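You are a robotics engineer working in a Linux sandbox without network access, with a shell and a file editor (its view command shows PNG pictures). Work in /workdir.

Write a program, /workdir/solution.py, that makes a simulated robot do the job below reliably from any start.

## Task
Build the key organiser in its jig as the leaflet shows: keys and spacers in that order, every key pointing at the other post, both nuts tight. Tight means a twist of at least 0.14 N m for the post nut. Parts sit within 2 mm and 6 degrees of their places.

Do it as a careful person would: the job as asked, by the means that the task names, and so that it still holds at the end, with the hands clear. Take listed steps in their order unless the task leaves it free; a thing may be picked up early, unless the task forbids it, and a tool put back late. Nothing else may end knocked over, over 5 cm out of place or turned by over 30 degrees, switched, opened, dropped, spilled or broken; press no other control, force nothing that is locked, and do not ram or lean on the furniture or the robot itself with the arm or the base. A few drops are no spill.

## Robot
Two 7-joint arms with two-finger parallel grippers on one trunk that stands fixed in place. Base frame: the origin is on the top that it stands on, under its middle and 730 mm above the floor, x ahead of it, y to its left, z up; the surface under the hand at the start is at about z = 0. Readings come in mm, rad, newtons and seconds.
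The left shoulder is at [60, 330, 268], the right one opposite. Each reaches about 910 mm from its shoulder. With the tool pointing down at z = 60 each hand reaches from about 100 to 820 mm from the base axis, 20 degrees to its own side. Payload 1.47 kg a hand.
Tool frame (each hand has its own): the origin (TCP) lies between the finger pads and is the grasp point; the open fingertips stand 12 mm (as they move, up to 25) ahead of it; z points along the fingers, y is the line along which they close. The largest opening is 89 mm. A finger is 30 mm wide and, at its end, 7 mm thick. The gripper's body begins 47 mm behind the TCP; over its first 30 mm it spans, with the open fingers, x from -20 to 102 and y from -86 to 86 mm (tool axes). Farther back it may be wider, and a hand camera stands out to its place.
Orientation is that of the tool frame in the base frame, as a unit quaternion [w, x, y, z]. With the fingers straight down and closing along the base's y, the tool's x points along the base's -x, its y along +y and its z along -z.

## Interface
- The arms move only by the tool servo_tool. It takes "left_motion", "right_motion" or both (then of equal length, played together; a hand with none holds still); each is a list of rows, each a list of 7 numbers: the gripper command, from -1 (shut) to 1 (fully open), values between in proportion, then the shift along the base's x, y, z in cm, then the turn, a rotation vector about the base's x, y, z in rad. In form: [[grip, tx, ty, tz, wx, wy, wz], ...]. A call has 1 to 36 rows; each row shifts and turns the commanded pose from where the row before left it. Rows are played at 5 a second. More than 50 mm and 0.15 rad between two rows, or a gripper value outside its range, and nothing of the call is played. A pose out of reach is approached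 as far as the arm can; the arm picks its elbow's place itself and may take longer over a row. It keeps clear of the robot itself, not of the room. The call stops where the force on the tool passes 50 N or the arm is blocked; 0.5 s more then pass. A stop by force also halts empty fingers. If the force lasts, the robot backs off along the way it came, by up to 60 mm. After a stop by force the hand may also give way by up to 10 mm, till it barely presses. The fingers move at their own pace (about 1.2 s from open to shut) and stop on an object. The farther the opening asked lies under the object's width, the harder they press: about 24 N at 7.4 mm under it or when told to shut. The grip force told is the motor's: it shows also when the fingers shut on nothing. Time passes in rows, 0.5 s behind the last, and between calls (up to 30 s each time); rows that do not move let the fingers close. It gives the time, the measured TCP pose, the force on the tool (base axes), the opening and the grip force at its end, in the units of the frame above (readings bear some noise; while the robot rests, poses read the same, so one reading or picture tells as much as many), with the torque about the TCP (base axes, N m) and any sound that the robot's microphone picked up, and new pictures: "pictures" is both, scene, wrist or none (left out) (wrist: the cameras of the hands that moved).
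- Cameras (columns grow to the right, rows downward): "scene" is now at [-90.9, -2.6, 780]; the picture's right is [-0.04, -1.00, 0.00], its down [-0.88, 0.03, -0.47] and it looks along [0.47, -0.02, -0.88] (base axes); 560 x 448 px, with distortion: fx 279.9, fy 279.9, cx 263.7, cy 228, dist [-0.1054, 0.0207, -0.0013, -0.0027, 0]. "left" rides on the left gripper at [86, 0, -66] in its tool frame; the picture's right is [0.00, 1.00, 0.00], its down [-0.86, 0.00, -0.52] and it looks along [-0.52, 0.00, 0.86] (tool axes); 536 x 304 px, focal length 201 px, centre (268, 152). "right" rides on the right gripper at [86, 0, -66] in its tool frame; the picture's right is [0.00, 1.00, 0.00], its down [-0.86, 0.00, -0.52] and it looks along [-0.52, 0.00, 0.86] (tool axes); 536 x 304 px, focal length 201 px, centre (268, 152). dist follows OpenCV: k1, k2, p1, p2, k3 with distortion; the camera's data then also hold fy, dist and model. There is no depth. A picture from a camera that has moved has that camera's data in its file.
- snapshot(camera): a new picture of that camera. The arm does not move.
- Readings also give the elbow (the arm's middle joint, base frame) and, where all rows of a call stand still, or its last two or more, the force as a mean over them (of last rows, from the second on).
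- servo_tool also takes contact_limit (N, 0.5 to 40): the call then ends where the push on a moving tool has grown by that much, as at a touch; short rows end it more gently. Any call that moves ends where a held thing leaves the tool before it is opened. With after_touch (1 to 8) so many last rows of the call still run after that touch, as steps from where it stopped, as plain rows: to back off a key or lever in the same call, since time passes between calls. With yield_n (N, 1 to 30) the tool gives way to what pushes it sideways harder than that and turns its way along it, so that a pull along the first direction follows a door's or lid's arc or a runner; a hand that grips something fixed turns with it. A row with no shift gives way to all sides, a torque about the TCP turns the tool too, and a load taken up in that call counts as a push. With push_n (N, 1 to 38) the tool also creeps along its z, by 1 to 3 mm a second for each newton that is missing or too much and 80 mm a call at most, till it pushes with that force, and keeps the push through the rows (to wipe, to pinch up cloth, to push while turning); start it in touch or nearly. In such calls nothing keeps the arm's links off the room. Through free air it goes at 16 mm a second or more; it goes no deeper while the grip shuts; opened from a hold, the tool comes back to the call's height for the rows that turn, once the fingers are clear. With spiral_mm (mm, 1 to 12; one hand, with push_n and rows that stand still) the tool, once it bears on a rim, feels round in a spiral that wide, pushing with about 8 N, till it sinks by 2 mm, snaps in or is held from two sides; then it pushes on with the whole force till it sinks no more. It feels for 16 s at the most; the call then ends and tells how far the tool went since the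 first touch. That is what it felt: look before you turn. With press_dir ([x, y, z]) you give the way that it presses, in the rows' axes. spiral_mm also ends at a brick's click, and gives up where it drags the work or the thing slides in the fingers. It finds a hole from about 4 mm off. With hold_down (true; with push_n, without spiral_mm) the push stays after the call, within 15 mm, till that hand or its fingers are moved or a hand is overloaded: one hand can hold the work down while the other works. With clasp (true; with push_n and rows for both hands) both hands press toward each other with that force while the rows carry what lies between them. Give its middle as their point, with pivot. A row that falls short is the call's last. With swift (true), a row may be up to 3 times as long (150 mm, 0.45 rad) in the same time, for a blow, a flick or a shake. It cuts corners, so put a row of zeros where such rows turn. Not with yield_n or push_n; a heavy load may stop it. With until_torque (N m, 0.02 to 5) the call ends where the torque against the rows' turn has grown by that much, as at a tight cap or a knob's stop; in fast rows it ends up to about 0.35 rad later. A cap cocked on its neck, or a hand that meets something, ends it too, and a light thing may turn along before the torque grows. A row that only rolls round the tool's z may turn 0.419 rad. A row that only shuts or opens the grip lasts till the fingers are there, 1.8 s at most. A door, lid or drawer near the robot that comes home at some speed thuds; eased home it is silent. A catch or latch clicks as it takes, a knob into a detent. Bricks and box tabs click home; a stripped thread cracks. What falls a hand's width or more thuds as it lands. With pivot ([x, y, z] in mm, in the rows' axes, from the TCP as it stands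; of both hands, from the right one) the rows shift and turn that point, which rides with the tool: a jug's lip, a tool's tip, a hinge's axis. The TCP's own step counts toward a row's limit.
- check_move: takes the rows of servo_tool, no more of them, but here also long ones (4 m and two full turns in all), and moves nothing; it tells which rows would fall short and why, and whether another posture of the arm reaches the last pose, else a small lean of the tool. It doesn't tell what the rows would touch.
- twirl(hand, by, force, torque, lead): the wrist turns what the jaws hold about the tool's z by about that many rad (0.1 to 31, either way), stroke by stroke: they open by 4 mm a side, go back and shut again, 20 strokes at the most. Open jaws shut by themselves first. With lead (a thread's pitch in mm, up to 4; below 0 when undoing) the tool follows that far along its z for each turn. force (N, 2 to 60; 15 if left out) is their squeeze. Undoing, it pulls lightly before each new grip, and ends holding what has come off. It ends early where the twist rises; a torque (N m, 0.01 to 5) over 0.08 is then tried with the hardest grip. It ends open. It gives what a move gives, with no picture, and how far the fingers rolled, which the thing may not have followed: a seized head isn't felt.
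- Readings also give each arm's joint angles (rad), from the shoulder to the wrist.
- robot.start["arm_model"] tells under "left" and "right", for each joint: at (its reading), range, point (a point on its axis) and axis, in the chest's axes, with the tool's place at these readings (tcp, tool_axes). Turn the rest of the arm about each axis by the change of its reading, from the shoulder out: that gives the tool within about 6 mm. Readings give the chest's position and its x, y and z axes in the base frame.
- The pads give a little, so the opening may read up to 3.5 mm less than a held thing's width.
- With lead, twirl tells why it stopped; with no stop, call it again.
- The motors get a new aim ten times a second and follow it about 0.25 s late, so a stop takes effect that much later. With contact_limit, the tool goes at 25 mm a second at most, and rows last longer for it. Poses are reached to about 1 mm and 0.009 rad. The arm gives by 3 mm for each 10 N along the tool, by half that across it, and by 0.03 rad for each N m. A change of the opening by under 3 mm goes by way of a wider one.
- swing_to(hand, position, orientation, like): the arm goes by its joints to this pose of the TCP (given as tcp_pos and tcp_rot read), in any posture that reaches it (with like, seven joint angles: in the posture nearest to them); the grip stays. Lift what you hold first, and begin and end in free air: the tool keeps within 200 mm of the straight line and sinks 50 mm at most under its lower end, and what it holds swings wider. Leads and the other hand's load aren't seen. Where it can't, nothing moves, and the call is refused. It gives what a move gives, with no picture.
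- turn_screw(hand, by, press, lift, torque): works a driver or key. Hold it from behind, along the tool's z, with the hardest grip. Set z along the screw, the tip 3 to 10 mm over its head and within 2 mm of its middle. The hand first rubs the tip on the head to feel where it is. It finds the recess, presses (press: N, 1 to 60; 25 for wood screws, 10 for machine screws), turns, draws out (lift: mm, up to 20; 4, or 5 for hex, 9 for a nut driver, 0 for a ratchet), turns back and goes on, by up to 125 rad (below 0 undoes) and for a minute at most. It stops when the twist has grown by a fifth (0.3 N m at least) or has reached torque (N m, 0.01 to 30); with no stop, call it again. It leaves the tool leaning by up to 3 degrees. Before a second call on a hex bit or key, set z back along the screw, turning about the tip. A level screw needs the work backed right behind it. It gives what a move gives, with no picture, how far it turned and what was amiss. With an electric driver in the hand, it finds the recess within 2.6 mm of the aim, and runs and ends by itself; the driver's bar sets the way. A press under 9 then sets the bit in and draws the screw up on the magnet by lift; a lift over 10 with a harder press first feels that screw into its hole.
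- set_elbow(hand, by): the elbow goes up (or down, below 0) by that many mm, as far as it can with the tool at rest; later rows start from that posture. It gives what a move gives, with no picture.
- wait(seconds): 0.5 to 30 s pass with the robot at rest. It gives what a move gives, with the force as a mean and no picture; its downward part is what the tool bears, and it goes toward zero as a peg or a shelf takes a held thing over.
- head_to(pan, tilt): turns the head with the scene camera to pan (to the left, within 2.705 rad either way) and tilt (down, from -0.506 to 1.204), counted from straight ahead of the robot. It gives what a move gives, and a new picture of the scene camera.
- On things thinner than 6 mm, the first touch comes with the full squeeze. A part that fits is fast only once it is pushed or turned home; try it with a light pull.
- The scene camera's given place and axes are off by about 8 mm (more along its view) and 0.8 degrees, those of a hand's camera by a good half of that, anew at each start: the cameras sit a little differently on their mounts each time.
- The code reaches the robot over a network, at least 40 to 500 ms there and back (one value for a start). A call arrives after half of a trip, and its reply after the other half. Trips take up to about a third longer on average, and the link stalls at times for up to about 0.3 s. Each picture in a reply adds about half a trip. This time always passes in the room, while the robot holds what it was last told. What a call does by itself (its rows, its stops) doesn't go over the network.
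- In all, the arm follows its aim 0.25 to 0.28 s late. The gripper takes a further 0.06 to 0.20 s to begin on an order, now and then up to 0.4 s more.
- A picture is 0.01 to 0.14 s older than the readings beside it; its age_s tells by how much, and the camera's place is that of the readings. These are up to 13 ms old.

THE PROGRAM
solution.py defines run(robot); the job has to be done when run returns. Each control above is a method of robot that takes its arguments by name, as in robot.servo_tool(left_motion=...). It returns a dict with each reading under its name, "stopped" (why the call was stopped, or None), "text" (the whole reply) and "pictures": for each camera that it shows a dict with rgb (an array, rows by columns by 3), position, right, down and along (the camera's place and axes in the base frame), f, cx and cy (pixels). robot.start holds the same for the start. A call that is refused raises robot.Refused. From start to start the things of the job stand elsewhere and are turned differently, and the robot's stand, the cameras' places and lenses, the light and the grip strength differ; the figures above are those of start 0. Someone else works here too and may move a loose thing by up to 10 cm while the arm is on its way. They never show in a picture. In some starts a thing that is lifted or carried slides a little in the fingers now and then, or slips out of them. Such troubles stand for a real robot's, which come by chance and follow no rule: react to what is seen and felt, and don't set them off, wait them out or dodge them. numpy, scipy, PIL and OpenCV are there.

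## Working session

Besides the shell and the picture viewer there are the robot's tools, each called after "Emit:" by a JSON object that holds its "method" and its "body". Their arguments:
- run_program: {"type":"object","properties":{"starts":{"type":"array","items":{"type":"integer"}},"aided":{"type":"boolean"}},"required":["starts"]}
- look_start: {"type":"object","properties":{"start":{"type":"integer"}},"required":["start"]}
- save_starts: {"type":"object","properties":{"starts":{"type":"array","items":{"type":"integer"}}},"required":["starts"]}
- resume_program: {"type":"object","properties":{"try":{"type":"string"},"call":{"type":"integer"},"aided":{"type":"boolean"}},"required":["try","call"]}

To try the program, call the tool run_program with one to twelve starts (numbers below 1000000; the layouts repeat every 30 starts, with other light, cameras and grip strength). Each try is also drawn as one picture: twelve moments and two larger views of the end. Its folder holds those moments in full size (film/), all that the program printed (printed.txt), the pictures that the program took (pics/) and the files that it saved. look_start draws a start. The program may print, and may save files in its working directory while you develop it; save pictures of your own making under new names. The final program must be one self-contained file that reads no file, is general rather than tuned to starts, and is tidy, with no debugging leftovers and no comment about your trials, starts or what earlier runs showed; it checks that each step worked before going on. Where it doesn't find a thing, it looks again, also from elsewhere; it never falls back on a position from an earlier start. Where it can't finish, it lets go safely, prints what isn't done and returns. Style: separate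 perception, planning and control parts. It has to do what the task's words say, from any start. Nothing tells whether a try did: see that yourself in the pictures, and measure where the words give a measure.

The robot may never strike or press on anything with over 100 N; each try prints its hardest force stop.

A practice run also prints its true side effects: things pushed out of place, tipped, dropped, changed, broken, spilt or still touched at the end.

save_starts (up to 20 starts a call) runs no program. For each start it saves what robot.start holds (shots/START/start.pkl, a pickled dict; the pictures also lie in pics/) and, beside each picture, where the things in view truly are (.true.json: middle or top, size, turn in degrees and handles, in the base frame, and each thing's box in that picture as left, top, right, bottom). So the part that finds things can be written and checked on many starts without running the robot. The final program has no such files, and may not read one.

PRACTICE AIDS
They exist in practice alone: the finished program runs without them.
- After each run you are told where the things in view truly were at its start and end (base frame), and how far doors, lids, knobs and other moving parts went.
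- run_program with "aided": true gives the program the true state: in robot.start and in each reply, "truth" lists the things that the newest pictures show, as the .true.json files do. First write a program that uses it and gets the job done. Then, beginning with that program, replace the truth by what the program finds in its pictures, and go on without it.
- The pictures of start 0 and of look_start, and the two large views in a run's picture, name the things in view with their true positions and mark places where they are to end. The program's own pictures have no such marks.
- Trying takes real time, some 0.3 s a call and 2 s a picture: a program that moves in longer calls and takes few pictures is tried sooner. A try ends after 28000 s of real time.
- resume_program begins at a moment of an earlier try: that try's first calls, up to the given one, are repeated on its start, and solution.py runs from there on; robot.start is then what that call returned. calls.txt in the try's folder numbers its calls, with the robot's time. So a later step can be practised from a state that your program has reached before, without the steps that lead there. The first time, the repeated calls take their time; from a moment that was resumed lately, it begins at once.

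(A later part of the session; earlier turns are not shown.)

Emit:
{"method": "run_program", "body": {"starts": [121,125,130,134,136,142,138,149,120,127,131,146], "aided": true}}

```text
start 121: the program ran to its end; ended at 1346 s after 710 calls; force stops 0; side effects: none; picture: runs/022_start121/film.png
truly, at the start (base frame, mm): house key middle [360.0, 278.0, 25.0], turned -90.0 degrees; key spacer middle [360.0, -194.0, 25.0], turned -90.0 degrees; house key middle [240.0, 178.0, 25.0], turned -90.0 degrees; key spacer middle [360.0, -249.0, 25.0], turned -90.0 degrees; house key middle [360.0, 178.0, 25.0], turned -90.0 degrees; key spacer middle [360.0, -304.0, 25.0], turned -90.0 degrees; house key middle [240.0, 278.0, 25.0], turned -90.0 degrees; key spacer middle [300.0, -221.0, 25.0], turned -90.0 degrees; house key middle [300.0, 228.0, 25.0], turned -90.0 degrees; key spacer middle [300.0, -276.0, 25.0], turned -90.0 degrees; organiser cover middle [205.0, -4.0, 25.0], turned -90.0 degrees; post nut middle [134.0, -178.0, 5.0], turned -109.0 degrees; post nut middle [262.0, -238.0, 20.0], turned 75.0 degrees; key organiser leaflet middle [567.0, 87.0, 133.0], turned -89.0 degrees; organiser back middle [295.0, -21.0, 52.0], turned -90.0 degrees; key organiser work board middle [300.0, -4.0, 19.0], turned -90.0 degrees
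truly, at the end (base frame, mm): organiser cover middle [287.0, -3.0, 61.0], turned -91.0 degrees; post nut middle [286.0, 29.0, 68.0], turned 31.0 degrees; post nut middle [286.0, -35.0, 68.0], turned 55.0 degrees
[309] yellow key on the far post (layer 3): it slipped out of the left hand
[419] spacer on the post by the ring (layer 3): it slipped out of the right hand
[772] nut on the post by the ring (layer 7): it slipped out of the right hand
[799] the board has moved

start 125: the program ran to its end; ended at 1468 s after 806 calls; force stops 0; side effects: none; picture: runs/022_start125/film.png
truly, at the start (base frame, mm): house key middle [360.0, 278.0, 25.0], turned -90.0 degrees; key spacer middle [360.0, -194.0, 25.0], turned -90.0 degrees; house key middle [240.0, 178.0, 25.0], turned -90.0 degrees; key spacer middle [360.0, -249.0, 25.0], turned -90.0 degrees; house key middle [360.0, 178.0, 25.0], turned -90.0 degrees; key spacer middle [360.0, -304.0, 25.0], turned -90.0 degrees; house key middle [240.0, 278.0, 25.0], turned -90.0 degrees; key spacer middle [300.0, -221.0, 25.0], turned -90.0 degrees; house key middle [300.0, 228.0, 25.0], turned -90.0 degrees; key spacer middle [300.0, -276.0, 25.0], turned -90.0 degrees; organiser cover middle [205.0, -4.0, 25.0], turned -90.0 degrees; post nut middle [139.0, -193.0, 5.0], turned 29.0 degrees; post nut middle [191.0, -280.0, 20.0], turned -115.0 degrees; organiser back middle [295.0, -21.0, 52.0], turned -90.0 degrees; key organiser leaflet middle [578.0, 34.0, 133.0], turned -91.0 degrees; key organiser work board middle [300.0, -4.0, 19.0], turned -90.0 degrees
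truly, at the end (base frame, mm): organiser cover middle [295.0, -4.0, 61.0], turned -90.0 degrees; post nut middle [295.0, 28.0, 68.0], turned 129.0 degrees; post nut middle [295.0, -36.0, 68.0], turned 0.0 degrees; label feeder middle [196.0, 811.0, 38.0], turned -90.0 degrees
[197] spacer on the post by the ring (layer 1): it slipped out of the right hand
[598] white key on the far post (layer 5): it slipped out of the left hand
[1158] nut on the far post (layer 7): it slipped out of the right hand

start 130: the program ran to its end; ended at 1804 s after 872 calls; force stops 0; side effects: none; picture: runs/022_start130/film.png
truly, at the start (base frame, mm): house key middle [360.0, 278.0, 25.0], turned -90.0 degrees; key spacer middle [360.0, -194.0, 25.0], turned -90.0 degrees; house key middle [240.0, 178.0, 25.0], turned -90.0 degrees; key spacer middle [360.0, -249.0, 25.0], turned -90.0 degrees; house key middle [360.0, 178.0, 25.0], turned -90.0 degrees; key spacer middle [360.0, -304.0, 25.0], turned -90.0 degrees; house key middle [240.0, 278.0, 25.0], turned -90.0 degrees; key spacer middle [300.0, -221.0, 25.0], turned -90.0 degrees; house key middle [300.0, 228.0, 25.0], turned -90.0 degrees; key spacer middle [300.0, -276.0, 25.0], turned -90.0 degrees; organiser cover middle [205.0, -4.0, 25.0], turned -90.0 degrees; post nut middle [133.0, -221.0, 5.0], turned 123.0 degrees; post nut middle [263.0, -275.0, 20.0], turned 168.0 degrees; key organiser leaflet middle [583.0, -86.0, 133.0], turned -91.0 degrees; organiser back middle [295.0, -21.0, 52.0], turned -90.0 degrees; key organiser work board middle [300.0, -4.0, 19.0], turned -90.0 degrees
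truly, at the end (base frame, mm): house key middle [294.0, 11.0, 41.0], turned -89.0 degrees; house key middle [295.0, -18.0, 45.0], turned 91.0 degrees; key spacer middle [294.0, 29.0, 45.0], turned -90.0 degrees; house key middle [294.0, 10.0, 49.0], turned -89.0 degrees; key spacer middle [295.0, -35.0, 57.0], turned -90.0 degrees; house key middle [295.0, -18.0, 53.0], turned 91.0 degrees; house key middle [294.0, 10.0, 57.0], turned -90.0 degrees; key spacer middle [295.0, 28.0, 53.0], turned -90.0 degrees; organiser cover middle [295.0, -3.0, 61.0], turned -90.0 degrees; post nut middle [295.0, 28.0, 68.0], turned 67.0 degrees; post nut middle [295.0, -36.0, 68.0], turned 117.0 degrees
[201] spacer on the post by the ring (layer 1): it slipped out of the right hand
[569] green key on the post by the ring (layer 4): it slipped out of the left hand
[660] green key on the post by the ring (layer 4): the fingers did not get it
[1018] cover on both posts (layer 6): it slipped out of the left hand
[1077] cover on both posts (layer 6): the left hand can't get at it
[1122] cover on both posts (layer 6): the left hand can't get at it

start 134: the program ran to its end; ended at 2916 s after 1559 calls; force stops 0; side effects: none; picture: runs/022_start134/film.png
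truly, at the start (base frame, mm): house key middle [360.0, 278.0, 25.0], turned -90.0 degrees; key spacer middle [360.0, -194.0, 25.0], turned -90.0 degrees; house key middle [240.0, 178.0, 25.0], turned -90.0 degrees; key spacer middle [360.0, -249.0, 25.0], turned -90.0 degrees; house key middle [360.0, 178.0, 25.0], turned -90.0 degrees; key spacer middle [360.0, -304.0, 25.0], turned -90.0 degrees; house key middle [240.0, 278.0, 25.0], turned -90.0 degrees; key spacer middle [300.0, -221.0, 25.0], turned -90.0 degrees; house key middle [300.0, 228.0, 25.0], turned -90.0 degrees; key spacer middle [300.0, -276.0, 25.0], turned -90.0 degrees; organiser cover middle [205.0, -4.0, 25.0], turned -90.0 degrees; post nut middle [114.0, -168.0, 10.0], turned 89.0 degrees; post nut middle [248.0, -293.0, 20.0], turned 178.0 degrees; key organiser leaflet middle [569.0, 72.0, 133.0], turned -91.0 degrees; organiser back middle [295.0, -21.0, 52.0], turned -90.0 degrees; key organiser work board middle [300.0, -4.0, 19.0], turned -90.0 degrees
truly, at the end (base frame, mm): organiser cover middle [282.0, -2.0, 61.0], turned -91.0 degrees; post nut middle [282.0, 29.0, 68.0], turned 115.0 degrees; post nut middle [281.0, -35.0, 68.0], turned 142.0 degrees; label feeder middle [196.0, 811.0, 38.0], turned -90.0 degrees
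[388] green key on the post by the ring (layer 4): it slipped out of the left hand
[566] green key on the post by the ring (layer 4): the fingers did not get it
[734] green key on the post by the ring (layer 4): no such part was found
[980] green key on the post by the ring (layer 4): no such part was found
[1190] green key on the post by the ring (layer 4): no such part was found
[1494] spacer on the post by the ring (layer 5): it slipped out of the right hand
[1520] the board has moved
[1717] cover on both posts (layer 6): it slipped out of the left hand
[1871] cover on both posts (layer 6): no such part was found
[2048] cover on both posts (layer 6): the fingers met something on their way down
[2200] cover on both posts (layer 6): the right hand can't get at it
[2227] the board has moved
[2556] nut on the far post (layer 7): the fingers met something on their way down

start 136: the program ran to its end; ended at 1466 s after 939 calls; force stops 0; side effects: none; picture: runs/022_start136/film.png
truly, at the start (base frame, mm): house key middle [360.0, 278.0, 25.0], turned -90.0 degrees; key spacer middle [360.0, -194.0, 25.0], turned -90.0 degrees; house key middle [240.0, 178.0, 25.0], turned -90.0 degrees; key spacer middle [360.0, -249.0, 25.0], turned -90.0 degrees; house key middle [360.0, 178.0, 25.0], turned -90.0 degrees; key spacer middle [360.0, -304.0, 25.0], turned -90.0 degrees; house key middle [240.0, 278.0, 25.0], turned -90.0 degrees; key spacer middle [300.0, -221.0, 25.0], turned -90.0 degrees; house key middle [300.0, 228.0, 25.0], turned -90.0 degrees; key spacer middle [300.0, -276.0, 25.0], turned -90.0 degrees; organiser cover middle [205.0, -4.0, 25.0], turned -90.0 degrees; post nut middle [249.0, -174.0, 20.0], turned 45.0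 degrees; post nut middle [204.0, -293.0, 20.0], turned -61.0 degrees; key organiser leaflet middle [574.0, 34.0, 133.0], turned -90.0 degrees; organiser back middle [295.0, -21.0, 52.0], turned -90.0 degrees; key organiser work board middle [300.0, -4.0, 19.0], turned -90.0 degrees
truly, at the end (base frame, mm): house key middle [304.0, 12.0, 41.0], turned -90.0 degrees; key spacer middle [304.0, -34.0, 41.0], turned -90.0 degrees; house key middle [304.0, -16.0, 45.0], turned 90.0 degrees; key spacer middle [304.0, -33.0, 49.0], turned -92.0 degrees; house key middle [304.0, 13.0, 49.0], turned -89.0 degrees; key spacer middle [304.0, 30.0, 53.0], turned -89.0 degrees; house key middle [304.0, -16.0, 53.0], turned 90.0 degrees; key spacer middle [304.0, 30.0, 45.0], turned -89.0 degrees; house key middle [304.0, 13.0, 57.0], turned -89.0 degrees; key spacer middle [304.0, -34.0, 57.0], turned -92.0 degrees; organiser cover middle [251.0, -61.0, 17.0], turned -66.0 degrees; post nut middle [259.0, -173.0, 20.0], turned 45.0 degrees; post nut middle [215.0, -292.0, 20.0], turned -61.0 degrees; label feeder middle [196.0, 811.0, 38.0], turned -90.0 degrees
[235] blue key on the post by the ring (layer 2): it slipped out of the left hand
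[625] spacer on the post by the ring (layer 5): it slipped out of the right hand
[743] cover on both posts (layer 6): it slipped out of the left hand
[792] cover on both posts (layer 6): the left hand can't get at it
[831] cover on both posts (layer 6): the left hand can't get at it
[919] cover on both posts (layer 6): the fingers did not get it
[950] the board has moved
[1120] cover on both posts (layer 6): no such part was found
[1163] cover on both posts (layer 6): the left hand can't get at it
[1208] cover on both posts (layer 6): the right hand can't get at it
[1271] cover on both posts (layer 6): the left hand can't get at it
[1341] cover on both posts (layer 6): the left hand can't get at it
[1410] cover on both posts (layer 6): the right hand can't get at it
[1459] cover on both posts (layer 6): the left hand can't get at it
[1460] stopped: it did not work in several tries
[1460] not done: put the cover on both posts (layer 6); put the nut on the post by the ring (layer 7); put the nut on the far post (layer 7); tighten the nut on the post by the ring (layer 7); tighten the nut on the far post (layer 7)

start 142: the program ran to its end; ended at 1546 s after 904 calls; force stops 0; side effects: none; picture: runs/022_start142/film.png
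truly, at the start (base frame, mm): house key middle [360.0, 278.0, 25.0], turned -90.0 degrees; key spacer middle [360.0, -194.0, 25.0], turned -90.0 degrees; house key middle [240.0, 178.0, 25.0], turned -90.0 degrees; key spacer middle [360.0, -249.0, 25.0], turned -90.0 degrees; house key middle [360.0, 178.0, 25.0], turned -90.0 degrees; key spacer middle [360.0, -304.0, 25.0], turned -90.0 degrees; house key middle [240.0, 278.0, 25.0], turned -90.0 degrees; key spacer middle [300.0, -221.0, 25.0], turned -90.0 degrees; house key middle [300.0, 228.0, 25.0], turned -90.0 degrees; key spacer middle [300.0, -276.0, 25.0], turned -90.0 degrees; organiser cover middle [205.0, -4.0, 25.0], turned -90.0 degrees; post nut middle [259.0, -189.0, 20.0], turned -131.0 degrees; post nut middle [176.0, -250.0, 20.0], turned -162.0 degrees; key organiser leaflet middle [574.0, 6.0, 133.0], turned -90.0 degrees; organiser back middle [295.0, -21.0, 52.0], turned -90.0 degrees; key organiser work board middle [300.0, -4.0, 19.0], turned -90.0 degrees
truly, at the end (base frame, mm): organiser cover middle [284.0, -3.0, 61.0], turned -90.0 degrees; post nut middle [284.0, -35.0, 68.0], turned 95.0 degrees; post nut middle [284.0, 29.0, 68.0], turned -34.0 degrees; label feeder middle [196.0, 811.0, 38.0], turned -90.0 degrees
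[407] green key on the post by the ring (layer 4): it slipped out of the left hand
[520] the key has slid in the fingers
[703] spacer on the post by the ring (layer 5): it slipped out of the right hand
[729] the board has moved
[769] spacer on the post by the ring (layer 5): the fingers did not get it
[947] nut on the post by the ring (layer 7): it slipped out of the right hand

start 138: the program ran to its end; ended at 1940 s after 1053 calls; force stops 0; side effects: none; picture: runs/022_start138/film.png
truly, at the start (base frame, mm): house key middle [360.0, 228.0, 25.0], turned -90.0 degrees; key spacer middle [360.0, -244.0, 25.0], turned -90.0 degrees; house key middle [240.0, 128.0, 25.0], turned -90.0 degrees; key spacer middle [360.0, -299.0, 25.0], turned -90.0 degrees; house key middle [360.0, 128.0, 25.0], turned -90.0 degrees; key spacer middle [360.0, -354.0, 25.0], turned -90.0 degrees; house key middle [240.0, 228.0, 25.0], turned -90.0 degrees; key spacer middle [300.0, -271.0, 25.0], turned -90.0 degrees; house key middle [300.0, 178.0, 25.0], turned -90.0 degrees; key spacer middle [300.0, -326.0, 25.0], turned -90.0 degrees; organiser cover middle [205.0, -54.0, 25.0], turned -90.0 degrees; post nut middle [283.0, -169.0, 20.0], turned -8.0 degrees; post nut middle [257.0, -305.0, 20.0], turned 137.0 degrees; key organiser leaflet middle [576.0, 17.0, 133.0], turned -91.0 degrees; organiser back middle [295.0, -71.0, 52.0], turned -90.0 degrees; key organiser work board middle [300.0, -54.0, 19.0], turned -90.0 degrees
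truly, at the end (base frame, mm): house key middle [295.0, -68.0, 45.0], turned 89.0 degrees; key spacer middle [293.0, -22.0, 45.0], turned -150.0 degrees; key spacer middle [294.0, -86.0, 57.0], turned -81.0 degrees; house key middle [295.0, -68.0, 53.0], turned 89.0 degrees; house key middle [294.0, -40.0, 57.0], turned -87.0 degrees; key spacer middle [293.0, -22.0, 53.0], turned -88.0 degrees; organiser cover middle [294.0, -53.0, 61.0], turned -91.0 degrees; post nut middle [293.0, -22.0, 68.0], turned -43.0 degrees; post nut middle [294.0, -86.0, 68.0], turned 88.0 degrees; organiser back middle [294.0, -71.0, 51.0], turned -90.0 degrees
[142] red key on the far post (layer 1): it slipped out of the left hand
[251] spacer on the post by the ring (layer 1): it slipped out of the right hand
[758] cover on both posts (layer 6): it slipped out of the left hand
[786] the board has moved
[809] cover on both posts (layer 6): the left hand can't get at it
[849] cover on both posts (layer 6): the left hand can't get at it
[912] cover on both posts (layer 6): the right hand fell short of its aim
[967] cover on both posts (layer 6): the left hand fell short of its aim
[1033] cover on both posts (layer 6): the left hand can't get at it
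[1078] cover on both posts (layer 6): the right hand can't get at it
[1300] cover on both posts (layer 6): the left hand can't get at it
[1338] cover on both posts (layer 6): the left hand can't get at it

start 149: the program ran to its end; ended at 1561 s after 902 calls; force stops 0; side effects: none; picture: runs/022_start149/film.png
truly, at the start (base frame, mm): house key middle [360.0, 228.0, 25.0], turned -90.0 degrees; key spacer middle [360.0, -244.0, 25.0], turned -90.0 degrees; house key middle [240.0, 128.0, 25.0], turned -90.0 degrees; key spacer middle [360.0, -299.0, 25.0], turned -90.0 degrees; house key middle [360.0, 128.0, 25.0], turned -90.0 degrees; key spacer middle [360.0, -354.0, 25.0], turned -90.0 degrees; house key middle [240.0, 228.0, 25.0], turned -90.0 degrees; key spacer middle [300.0, -271.0, 25.0], turned -90.0 degrees; house key middle [300.0, 178.0, 25.0], turned -90.0 degrees; key spacer middle [300.0, -326.0, 25.0], turned -90.0 degrees; organiser cover middle [205.0, -54.0, 25.0], turned -90.0 degrees; post nut middle [281.0, -207.0, 20.0], turned -108.0 degrees; post nut middle [179.0, -344.0, 20.0], turned 99.0 degrees; key organiser leaflet middle [582.0, -22.0, 133.0], turned -91.0 degrees; organiser back middle [295.0, -71.0, 52.0], turned -90.0 degrees; key organiser work board middle [300.0, -54.0, 19.0], turned -90.0 degrees
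truly, at the end (base frame, mm): organiser cover middle [285.0, -53.0, 61.0], turned -90.0 degrees; post nut middle [285.0, -21.0, 68.0], turned -156.0 degrees; post nut middle [285.0, -85.0, 68.0], turned -122.0 degrees; label feeder middle [196.0, 761.0, 38.0], turned -90.0 degrees; organiser back middle [285.0, -70.0, 51.0], turned -90.0 degrees
[320] blue key on the post by the ring (layer 2): its hole did not go over the post
[344] the board has moved
[436] spacer on the far post (layer 2): it slipped out of the right hand
[549] yellow key on the far post (layer 3): it slipped out of the left hand
[1001] nut on the post by the ring (layer 7): it slipped out of the right hand

start 120: the program ran to its end; ended at 1376 s after 808 calls; force stops 0; side effects: none; picture: runs/022_start120/film.png
truly, at the start (base frame, mm): house key middle [410.0, 328.0, 25.0], turned -90.0 degrees; key spacer middle [410.0, -144.0, 25.0], turned -90.0 degrees; house key middle [290.0, 228.0, 25.0], turned -90.0 degrees; key spacer middle [410.0, -199.0, 25.0], turned -90.0 degrees; house key middle [410.0, 228.0, 25.0], turned -90.0 degrees; key spacer middle [410.0, -254.0, 25.0], turned -90.0 degrees; house key middle [290.0, 328.0, 25.0], turned -90.0 degrees; key spacer middle [350.0, -171.0, 25.0], turned -90.0 degrees; house key middle [350.0, 278.0, 25.0], turned -90.0 degrees; key spacer middle [350.0, -226.0, 25.0], turned -90.0 degrees; organiser cover middle [255.0, 46.0, 25.0], turned -90.0 degrees; post nut middle [301.0, -87.0, 20.0], turned -14.0 degrees; post nut middle [172.0, -214.0, 5.0], turned -161.0 degrees; organiser back middle [345.0, 29.0, 52.0], turned -90.0 degrees; key organiser leaflet middle [630.0, 54.0, 133.0], turned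 -91.0 degrees; key organiser work board middle [350.0, 46.0, 19.0], turned -90.0 degrees
truly, at the end (base frame, mm): organiser cover middle [345.0, 46.0, 61.0], turned -90.0 degrees; post nut middle [345.0, 14.0, 68.0], turned -67.0 degrees; post nut middle [345.0, 78.0, 68.0], turned -17.0 degrees
[427] spacer on the far post (layer 4): it slipped out of the right hand
[546] white key on the far post (layer 5): it slipped out of the left hand
[1033] nut on the far post (layer 7): it slipped out of the right hand

start 127: the program ran to its end; ended at 1675 s after 827 calls; force stops 0; side effects: none; picture: runs/022_start127/film.png
truly, at the start (base frame, mm): house key middle [410.0, 328.0, 25.0], turned -90.0 degrees; key spacer middle [410.0, -144.0, 25.0], turned -90.0 degrees; house key middle [290.0, 228.0, 25.0], turned -90.0 degrees; key spacer middle [410.0, -199.0, 25.0], turned -90.0 degrees; house key middle [410.0, 228.0, 25.0], turned -90.0 degrees; key spacer middle [410.0, -254.0, 25.0], turned -90.0 degrees; house key middle [290.0, 328.0, 25.0], turned -90.0 degrees; key spacer middle [350.0, -171.0, 25.0], turned -90.0 degrees; house key middle [350.0, 278.0, 25.0], turned -90.0 degrees; key spacer middle [350.0, -226.0, 25.0], turned -90.0 degrees; organiser cover middle [255.0, 46.0, 25.0], turned -90.0 degrees; post nut middle [187.0, -96.0, 5.0], turned -175.0 degrees; post nut middle [189.0, -200.0, 5.0], turned 178.0 degrees; organiser back middle [345.0, 29.0, 52.0], turned -90.0 degrees; key organiser work board middle [350.0, 46.0, 19.0], turned -90.0 degrees; key organiser leaflet middle [629.0, 33.0, 133.0], turned -89.0 degrees
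truly, at the end (base frame, mm): house key middle [345.0, 61.0, 41.0], turned -90.0 degrees; house key middle [345.0, 32.0, 45.0], turned 90.0 degrees; key spacer middle [345.0, 79.0, 45.0], turned -91.0 degrees; house key middle [345.0, 61.0, 49.0], turned -90.0 degrees; key spacer middle [345.0, 79.0, 53.0], turned -90.0 degrees; house key middle [345.0, 32.0, 53.0], turned 91.0 degrees; house key middle [345.0, 61.0, 57.0], turned -90.0 degrees; key spacer middle [345.0, 14.0, 57.0], turned -93.0 degrees; organiser cover middle [345.0, 46.0, 61.0], turned -90.0 degrees; post nut middle [345.0, 14.0, 68.0], turned 127.0 degrees; post nut middle [345.0, 78.0, 68.0], turned 124.0 degrees
[193] spacer on the post by the ring (layer 1): it slipped out of the right hand
[514] green key on the post by the ring (layer 4): it slipped out of the left hand
[835] cover on both posts (layer 6): it slipped out of the left hand
[890] cover on both posts (layer 6): the left hand can't get at it
[933] cover on both posts (layer 6): the left hand can't get at it

start 131: the program ran to its end; ended at 2912 s after 1412 calls; force stops 0; side effects: none; picture: runs/022_start131/film.png
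truly, at the start (base frame, mm): house key middle [410.0, 178.0, 25.0], turned -90.0 degrees; key spacer middle [410.0, -294.0, 25.0], turned -90.0 degrees; house key middle [290.0, 78.0, 25.0], turned -90.0 degrees; key spacer middle [410.0, -349.0, 25.0], turned -90.0 degrees; house key middle [410.0, 78.0, 25.0], turned -90.0 degrees; key spacer middle [410.0, -404.0, 25.0], turned -90.0 degrees; house key middle [290.0, 178.0, 25.0], turned -90.0 degrees; key spacer middle [350.0, -321.0, 25.0], turned -90.0 degrees; house key middle [350.0, 128.0, 25.0], turned -90.0 degrees; key spacer middle [350.0, -376.0, 25.0], turned -90.0 degrees; organiser cover middle [255.0, -104.0, 25.0], turned -90.0 degrees; post nut middle [301.0, -268.0, 20.0], turned 151.0 degrees; post nut middle [201.0, -339.0, 20.0], turned 166.0 degrees; organiser back middle [345.0, -121.0, 52.0], turned -90.0 degrees; key organiser work board middle [350.0, -104.0, 19.0], turned -90.0 degrees; key organiser leaflet middle [620.0, -117.0, 133.0], turned -88.0 degrees
truly, at the end (base frame, mm): organiser cover middle [332.0, -103.0, 61.0], turned -91.0 degrees; post nut middle [332.0, -135.0, 68.0], turned 88.0 degrees; post nut middle [332.0, -71.0, 68.0], turned -67.0 degrees; label feeder middle [246.0, 711.0, 38.0], turned -90.0 degrees; organiser back middle [332.0, -120.0, 51.0], turned -90.0 degrees; key fob box middle [30.0, 674.0, 11.0], turned 1.0 degrees; key organiser work board middle [337.0, -103.0, 19.0], turned -91.0 degrees
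[464] green key on the post by the ring (layer 4): it slipped out of the left hand
[630] spacer on the far post (layer 4): it slipped out of the right hand
[930] spacer on the post by the ring (layer 5): no such part was found
[1198] spacer on the post by the ring (layer 5): no such part was found
[1468] spacer on the post by the ring (layer 5): no such part was found
[1713] spacer on the post by the ring (layer 5): no such part was found
[1940] spacer on the post by the ring (layer 5): no such part was found
[2259] nut on the post by the ring (layer 7): its hole did not go over the post
[2287] the board has moved
[2333] nut on the post by the ring (layer 7): it slipped out of the right hand

start 146: the program ran to its end; ended at 1570 s after 840 calls; force stops 0; side effects: none; picture: runs/022_start146/film.png
truly, at the start (base frame, mm): house key middle [410.0, 178.0, 25.0], turned -90.0 degrees; key spacer middle [410.0, -294.0, 25.0], turned -90.0 degrees; house key middle [290.0, 78.0, 25.0], turned -90.0 degrees; key spacer middle [410.0, -349.0, 25.0], turned -90.0 degrees; house key middle [410.0, 78.0, 25.0], turned -90.0 degrees; key spacer middle [410.0, -404.0, 25.0], turned -90.0 degrees; house key middle [290.0, 178.0, 25.0], turned -90.0 degrees; key spacer middle [350.0, -321.0, 25.0], turned -90.0 degrees; house key middle [350.0, 128.0, 25.0], turned -90.0 degrees; key spacer middle [350.0, -376.0, 25.0], turned -90.0 degrees; organiser cover middle [255.0, -104.0, 25.0], turned -90.0 degrees; post nut middle [213.0, -294.0, 20.0], turned 12.0 degrees; key organiser leaflet middle [633.0, -139.0, 133.0], turned -88.0 degrees; organiser back middle [345.0, -121.0, 52.0], turned -90.0 degrees; key organiser work board middle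 [350.0, -104.0, 19.0], turned -90.0 degrees
truly, at the end (base frame, mm): organiser cover middle [335.0, -104.0, 61.0], turned -91.0 degrees; post nut middle [334.0, -135.0, 68.0], turned 73.0 degrees; post nut middle [335.0, -71.0, 68.0], turned 2.0 degrees; label feeder middle [246.0, 711.0, 38.0], turned -90.0 degrees; organiser back middle [335.0, -120.0, 51.0], turned -91.0 degrees; key fob box middle [30.0, 674.0, 11.0], turned 1.0 degrees; key organiser work board middle [339.0, -104.0, 19.0], turned -91.0 degrees
[160] red key on the far post (layer 1): it slipped out of the left hand
[413] blue key on the post by the ring (layer 2): its hole did not go over the post
[439] the board has moved
[533] spacer on the far post (layer 2): it slipped out of the right hand
[1232] nut on the far post (layer 7): it slipped out of the right hand
```

```bash
cd /workdir; f() { cut -c1-200 runs/022_start$1/log.txt | grep -v "find_parts\|\] open\|find_strays\|apply\|follow_board" | awk -v a=$2 -v b=$3 '{t=substr($0,2,6)+0; if(t>=a&&t<=b)print}'; }; echo 136; f 136 735 1460; echo 138; f 138 750 1420
```

```text
136
[ 737.6] shut_on True 32.4 [204.9  -4.1  48.4] 90 0 [0.1 0.7 0.2] 28.4 (1s)
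[ 740.6] INJECT drop cover 0.23 [225.3  -5.4 115.5]
[ 743.3] PRINT cover on both posts (layer 6): it slipped out of the left hand
[ 786.0] recover False (42s)
[ 792.9] measure_flat #101 cover [225.08  -5.46  19.69] 90.41 up 1.0 score 0.63 [('organiser co', [225.0, -5.0, 21.0], -90.0, 16)] (0s)
[ 792.9] PRINT cover on both posts (layer 6): the left hand can't get at it
[ 831.5] measure_flat #111 cover [224.97  -5.71  19.79] 89.54 up 1.0 score 0.63 [('organiser co', [225.0, -5.0, 21.0], -90.0, 16)] (0s)
[ 831.5] PRINT cover on both posts (layer 6): the left hand can't get at it
[ 896.1] shove cover [226.67  -5.07  24.  ] [Aim(position=array([250.53,  54.43,  40.2 ]), yaw=np.float64(-21.84632114385466), pitch=0.0)] [235.3   9.9 114.5] (15s)
[ 905.3] measure_flat #123 cover [219.34 -44.26  20.54] 95.01 up 1.0 score 0.65 [('organiser co', [219.0, -44.0, 23.0], -85.0, 18)] (0s)
[ 918.0] shut_on False 18.4 [216.7 -44.8  42.5] -85 0 [-7.4 -0.3  2.5] 28.3 (6s)
[ 919.9] PRINT cover on both posts (layer 6): the fingers did not get it
[ 950.5] PRINT the board has moved
[1060.6] shove cover [213.54 -14.15  24.  ] [Aim(position=array([171.07,  22.15,  50.2 ]), yaw=np.float64(49.47514423537808), pitch=0.0)] [204.8  -7.9 112.7] (21s)
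[1086.9] shove cover [224.32 -45.92  24.  ] [Aim(position=array([ 202.11, -102.1 ,   40.2 ]), yaw=np.float64(158.4309704019131), pitch=0.0)] [216.9 -59.1 112.2] (17s)
[1116.8] shove cover [236.68 -39.85  24.  ] [Aim(position=array([ 238.48, -101.06,   40.2 ]), yaw=np.float64(172.2874492020935), pitch=0.0)] [245.7 -53.2 114.7] (20s)
[1120.8] PRINT cover on both posts (layer 6): no such part was found
[1163.5] measure_flat #162 cover [253.91   0.91  18.17] 105.36 up 1.0 score 0.75 [('organiser co', [254.0, 2.0, 17.0], -75.0, 180)] (0s)
[1163.5] PRINT cover on both posts (layer 6): the left hand can't get at it
[1208.5] measure_flat #172 cover [254.09   1.85  16.86] 105.41 up 1.0 score 0.76 [('organiser co', [254.0, 2.0, 17.0], -75.0, 180)] (0s)
[1208.5] PRINT cover on both posts (layer 6): the right hand can't get at it
[1264.6] shove cover [252.3    3.52  24.  ] [Aim(position=array([261.21,  67.  ,  40.2 ]), yaw=np.float64(172.00731600396156), pitch=0.0)] [258.   44.5 114.6] (26s)
[1271.3] measure_flat #182 cover [252.7  -12.19  18.28] 108.37 up 1.0 score 0.73 [('organiser co', [253.0, -12.0, 17.0], -72.0, 180)] (0s)
[1271.3] PRINT cover on both posts (layer 6): the left hand can't get at it
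[1335.0] shove cover [252.57 -13.9   24.  ] [Aim(position=array([258.11,  49.97,  40.2 ]), yaw=np.float64(175.0446432998774), pitch=0.0)] [257.1  38.5 115.1] (12s)
[1341.7] measure_flat #194 cover [252.41 -21.07  18.57] 109.93 up 1.0 score 0.73 [('organiser co', [253.0, -20.0, 17.0], -70.0, 180)] (0s)
[1341.7] PRINT cover on both posts (layer 6): the left hand can't get at it
[1401.6] shove cover [252.83 -22.11  24.  ] [Aim(position=array([256.16,  41.91,  40.2 ]), yaw=np.float64(-2.9815074125548335), pitch=0.0)] [254.5  -5.7 113.9] (32s)
[1410.8] measure_flat #205 cover [250.9  -60.84  16.77] 113.73 up 1.0 score 0.73 [('organiser co', [251.0, -61.0, 17.0], -66.0, 180)] (0s)
[1410.8] PRINT cover on both posts (layer 6): the right hand can't get at it
[1459.8] measure_flat #215 cover [250.86 -61.15  18.07] 113.71 up 1.0 score 0.7 [('organiser co', [251.0, -61.0, 17.0], -66.0, 180)] (0s)
[1459.8] PRINT cover on both posts (layer 6): the left hand can't get at it
138
[ 751.6] shut_on True 32.0 [203.7 -53.3  48. ] 90 0 [-0.1  0.3  0.6] 27.9 (2s)
[ 755.0] INJECT drop cover 0.62 [261.1 -53.5 113.7]
[ 758.0] PRINT cover on both posts (layer 6): it slipped out of the left hand
[ 786.8] PRINT the board has moved
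[ 802.2] recover False (43s)
[ 809.9] measure_flat #101 cover [252.93 -50.8   17.13] 89.75 up 1.0 score 0.59 [('organiser co', [253.0, -51.0, 17.0], -90.0, 0)] (0s)
[ 809.9] PRINT cover on both posts (layer 6): the left hand can't get at it
[ 849.0] measure_flat #111 cover [252.95 -50.81  17.43] 89.65 up 1.0 score 0.58 [('organiser co', [253.0, -51.0, 17.0], -90.0, 0)] (0s)
[ 849.0] PRINT cover on both posts (layer 6): the left hand can't get at it
[ 912.4] PRINT cover on both posts (layer 6): the right hand fell short of its aim
[ 967.3] PRINT cover on both posts (layer 6): the left hand fell short of its aim
[1022.8] shove cover [253.9  -52.02  24.  ] [Aim(position=array([244.08,  15.  ,  40.2 ]), yaw=np.float64(179.8418736532485), pitch=0.0)] [244.8  -2.7 114.1] (27s)
[1033.0] measure_flat #139 cover [ 247.1  -101.42   17.78] 90.06 up 1.0 score 0.72 [('organiser co', [247.0, -102.0, 17.0], -90.0, 0)] (0s)
[1033.0] PRINT cover on both posts (layer 6): the left hand can't get at it
[1078.2] measure_flat #149 cover [ 246.67 -102.     17.29] 90.08 up 1.0 score 0.72 [('organiser co', [247.0, -102.0, 17.0], -90.0, 0)] (0s)
[1078.2] PRINT cover on both posts (layer 6): the right hand can't get at it
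[1140.5] shove cover [ 245.65 -101.01   24.  ] [Aim(position=array([ 246.09, -164.01,   40.2 ]), yaw=np.float64(0.40454165536675646), pitch=0.0)] [ 244.7 -115.9  112.9] (31s)
[1236.1] shove cover [245.93 -52.36  24.  ] [Aim(position=array([245.58,  14.64,  40.2 ]), yaw=np.float64(0.2957682897438261), pitch=0.0)] [244.9 -30.6 114.3] (18s)
[1269.2] shove cover [250.19 -88.3   24.  ] [Aim(position=array([ 250.27, -151.3 ,   40.2 ]), yaw=np.float64(0.07268063206137754), pitch=0.0)] [ 249.8 -103.9  112.9] (24s)
[1292.9] shove cover [250.47 -45.49  24.  ] [Aim(position=array([ 250.21, -108.49,   40.2 ]), yaw=np.float64(179.76742564420044), pitch=0.0)] [250.9 -92.1 112.6] (14s)
[1300.3] measure_flat #177 cover [248.15 -33.    17.53] 89.63 up 1.0 score 0.73 [('organiser co', [248.0, -34.0, 17.0], -90.0, 0)] (0s)
[1300.3] PRINT cover on both posts (layer 6): the left hand can't get at it
[1338.7] measure_flat #187 cover [248.11 -33.    17.94] 89.66 up 1.0 score 0.73 [('organiser co', [248.0, -34.0, 17.0], -90.0, 0)] (0s)
[1338.7] PRINT cover on both posts (layer 6): the left hand can't get at it
```

View /workdir/runs/022_start136/film.png

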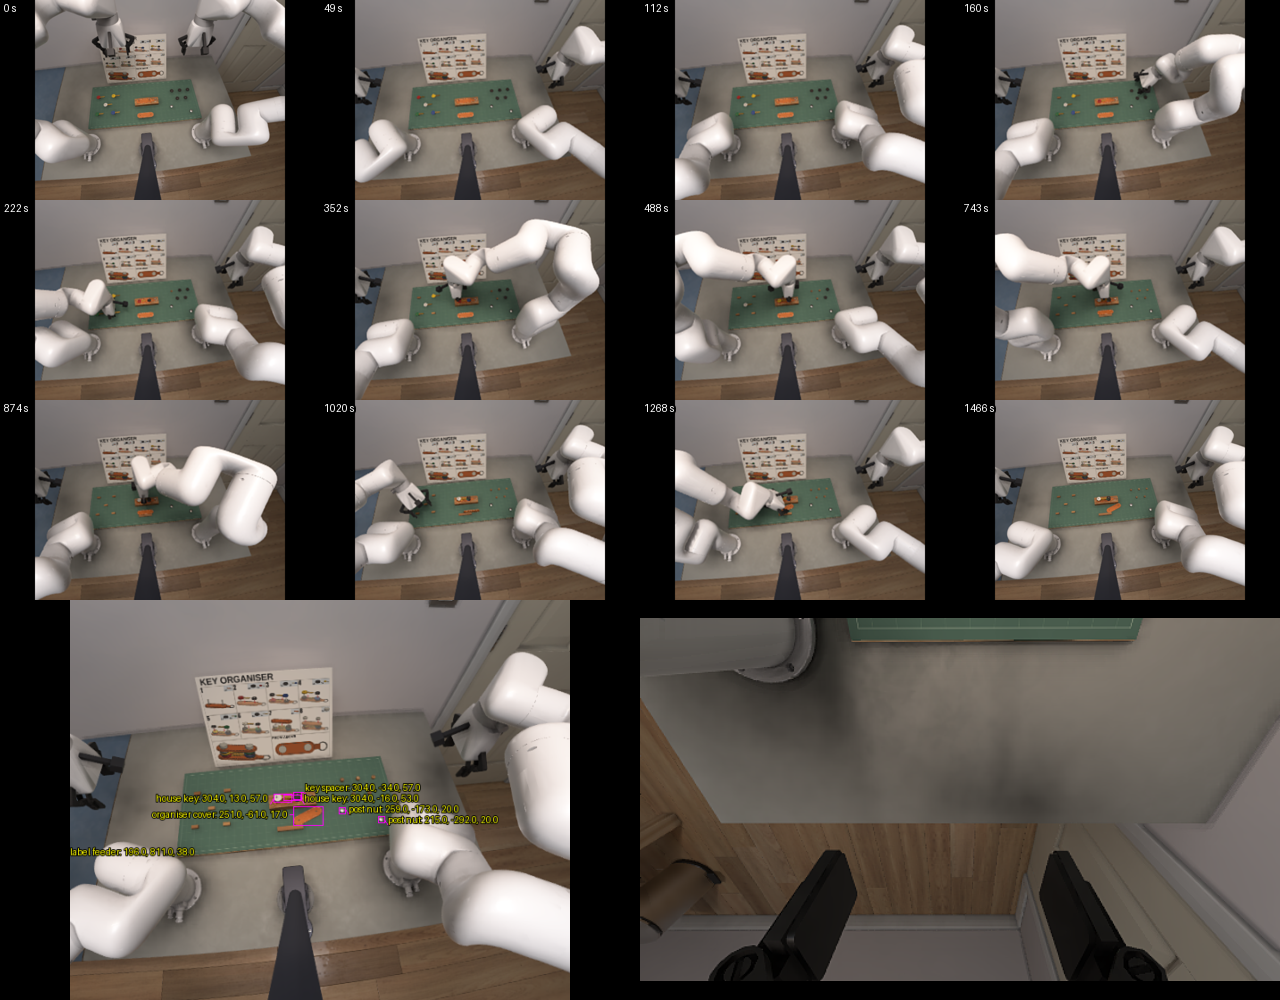

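```bash
cd /workdir; ls; ls src dev; wc -l src/*; cat dev/build.sh; cat /tmp/ed.py
```

```text
__pycache__
dev
pics
runs
shots
solution.py
src
start0
view
dev:
ba.py
base.py
build.sh
cache.py
d1.py
e1.py
e2.py
e3.py
e4.py
e5.py
e5lib.py
e6.py
e7.py
lib.py
lint.py
mont.py
p6.pkl
p6b.pkl
t1.py
t2.py
t3.py
t4.py
t5.py
t_cal.py
t_find.py
t_grasp.py
t_held.py
t_nut.py
t_post.py
t_rec.py
t_stray.py
t_turn.py
vis.py
x_reach.py
x_short.py
x_torque.py
x_trouble.py

src:
a_geometry.py
b_views.py
c_outlines.py
d_parts.py
e_planning.py
f_control.py
g_job.py
z_debug.py
  219 src/a_geometry.py
  240 src/b_views.py
  101 src/c_outlines.py
  239 src/d_parts.py
  330 src/e_planning.py
  250 src/f_control.py
  486 src/g_job.py
   68 src/z_debug.py
 1933 total
#!/bin/bash
# build.sh [final | extra.py]
cd /workdir
if [ "$1" = final ]; then cat src/[a-g]_*.py > solution.py; else cat src/[a-g]_*.py src/z_debug.py $1 > solution.py; fi
python -m py_compile solution.py && wc -l solution.py
def edit(p, pairs):
    s=open(p).read()
    for a,b in pairs:
        assert s.count(a)==1,(p,a,s.count(a))
        s=s.replace(a,b)
    open(p,'w').write(s)
```

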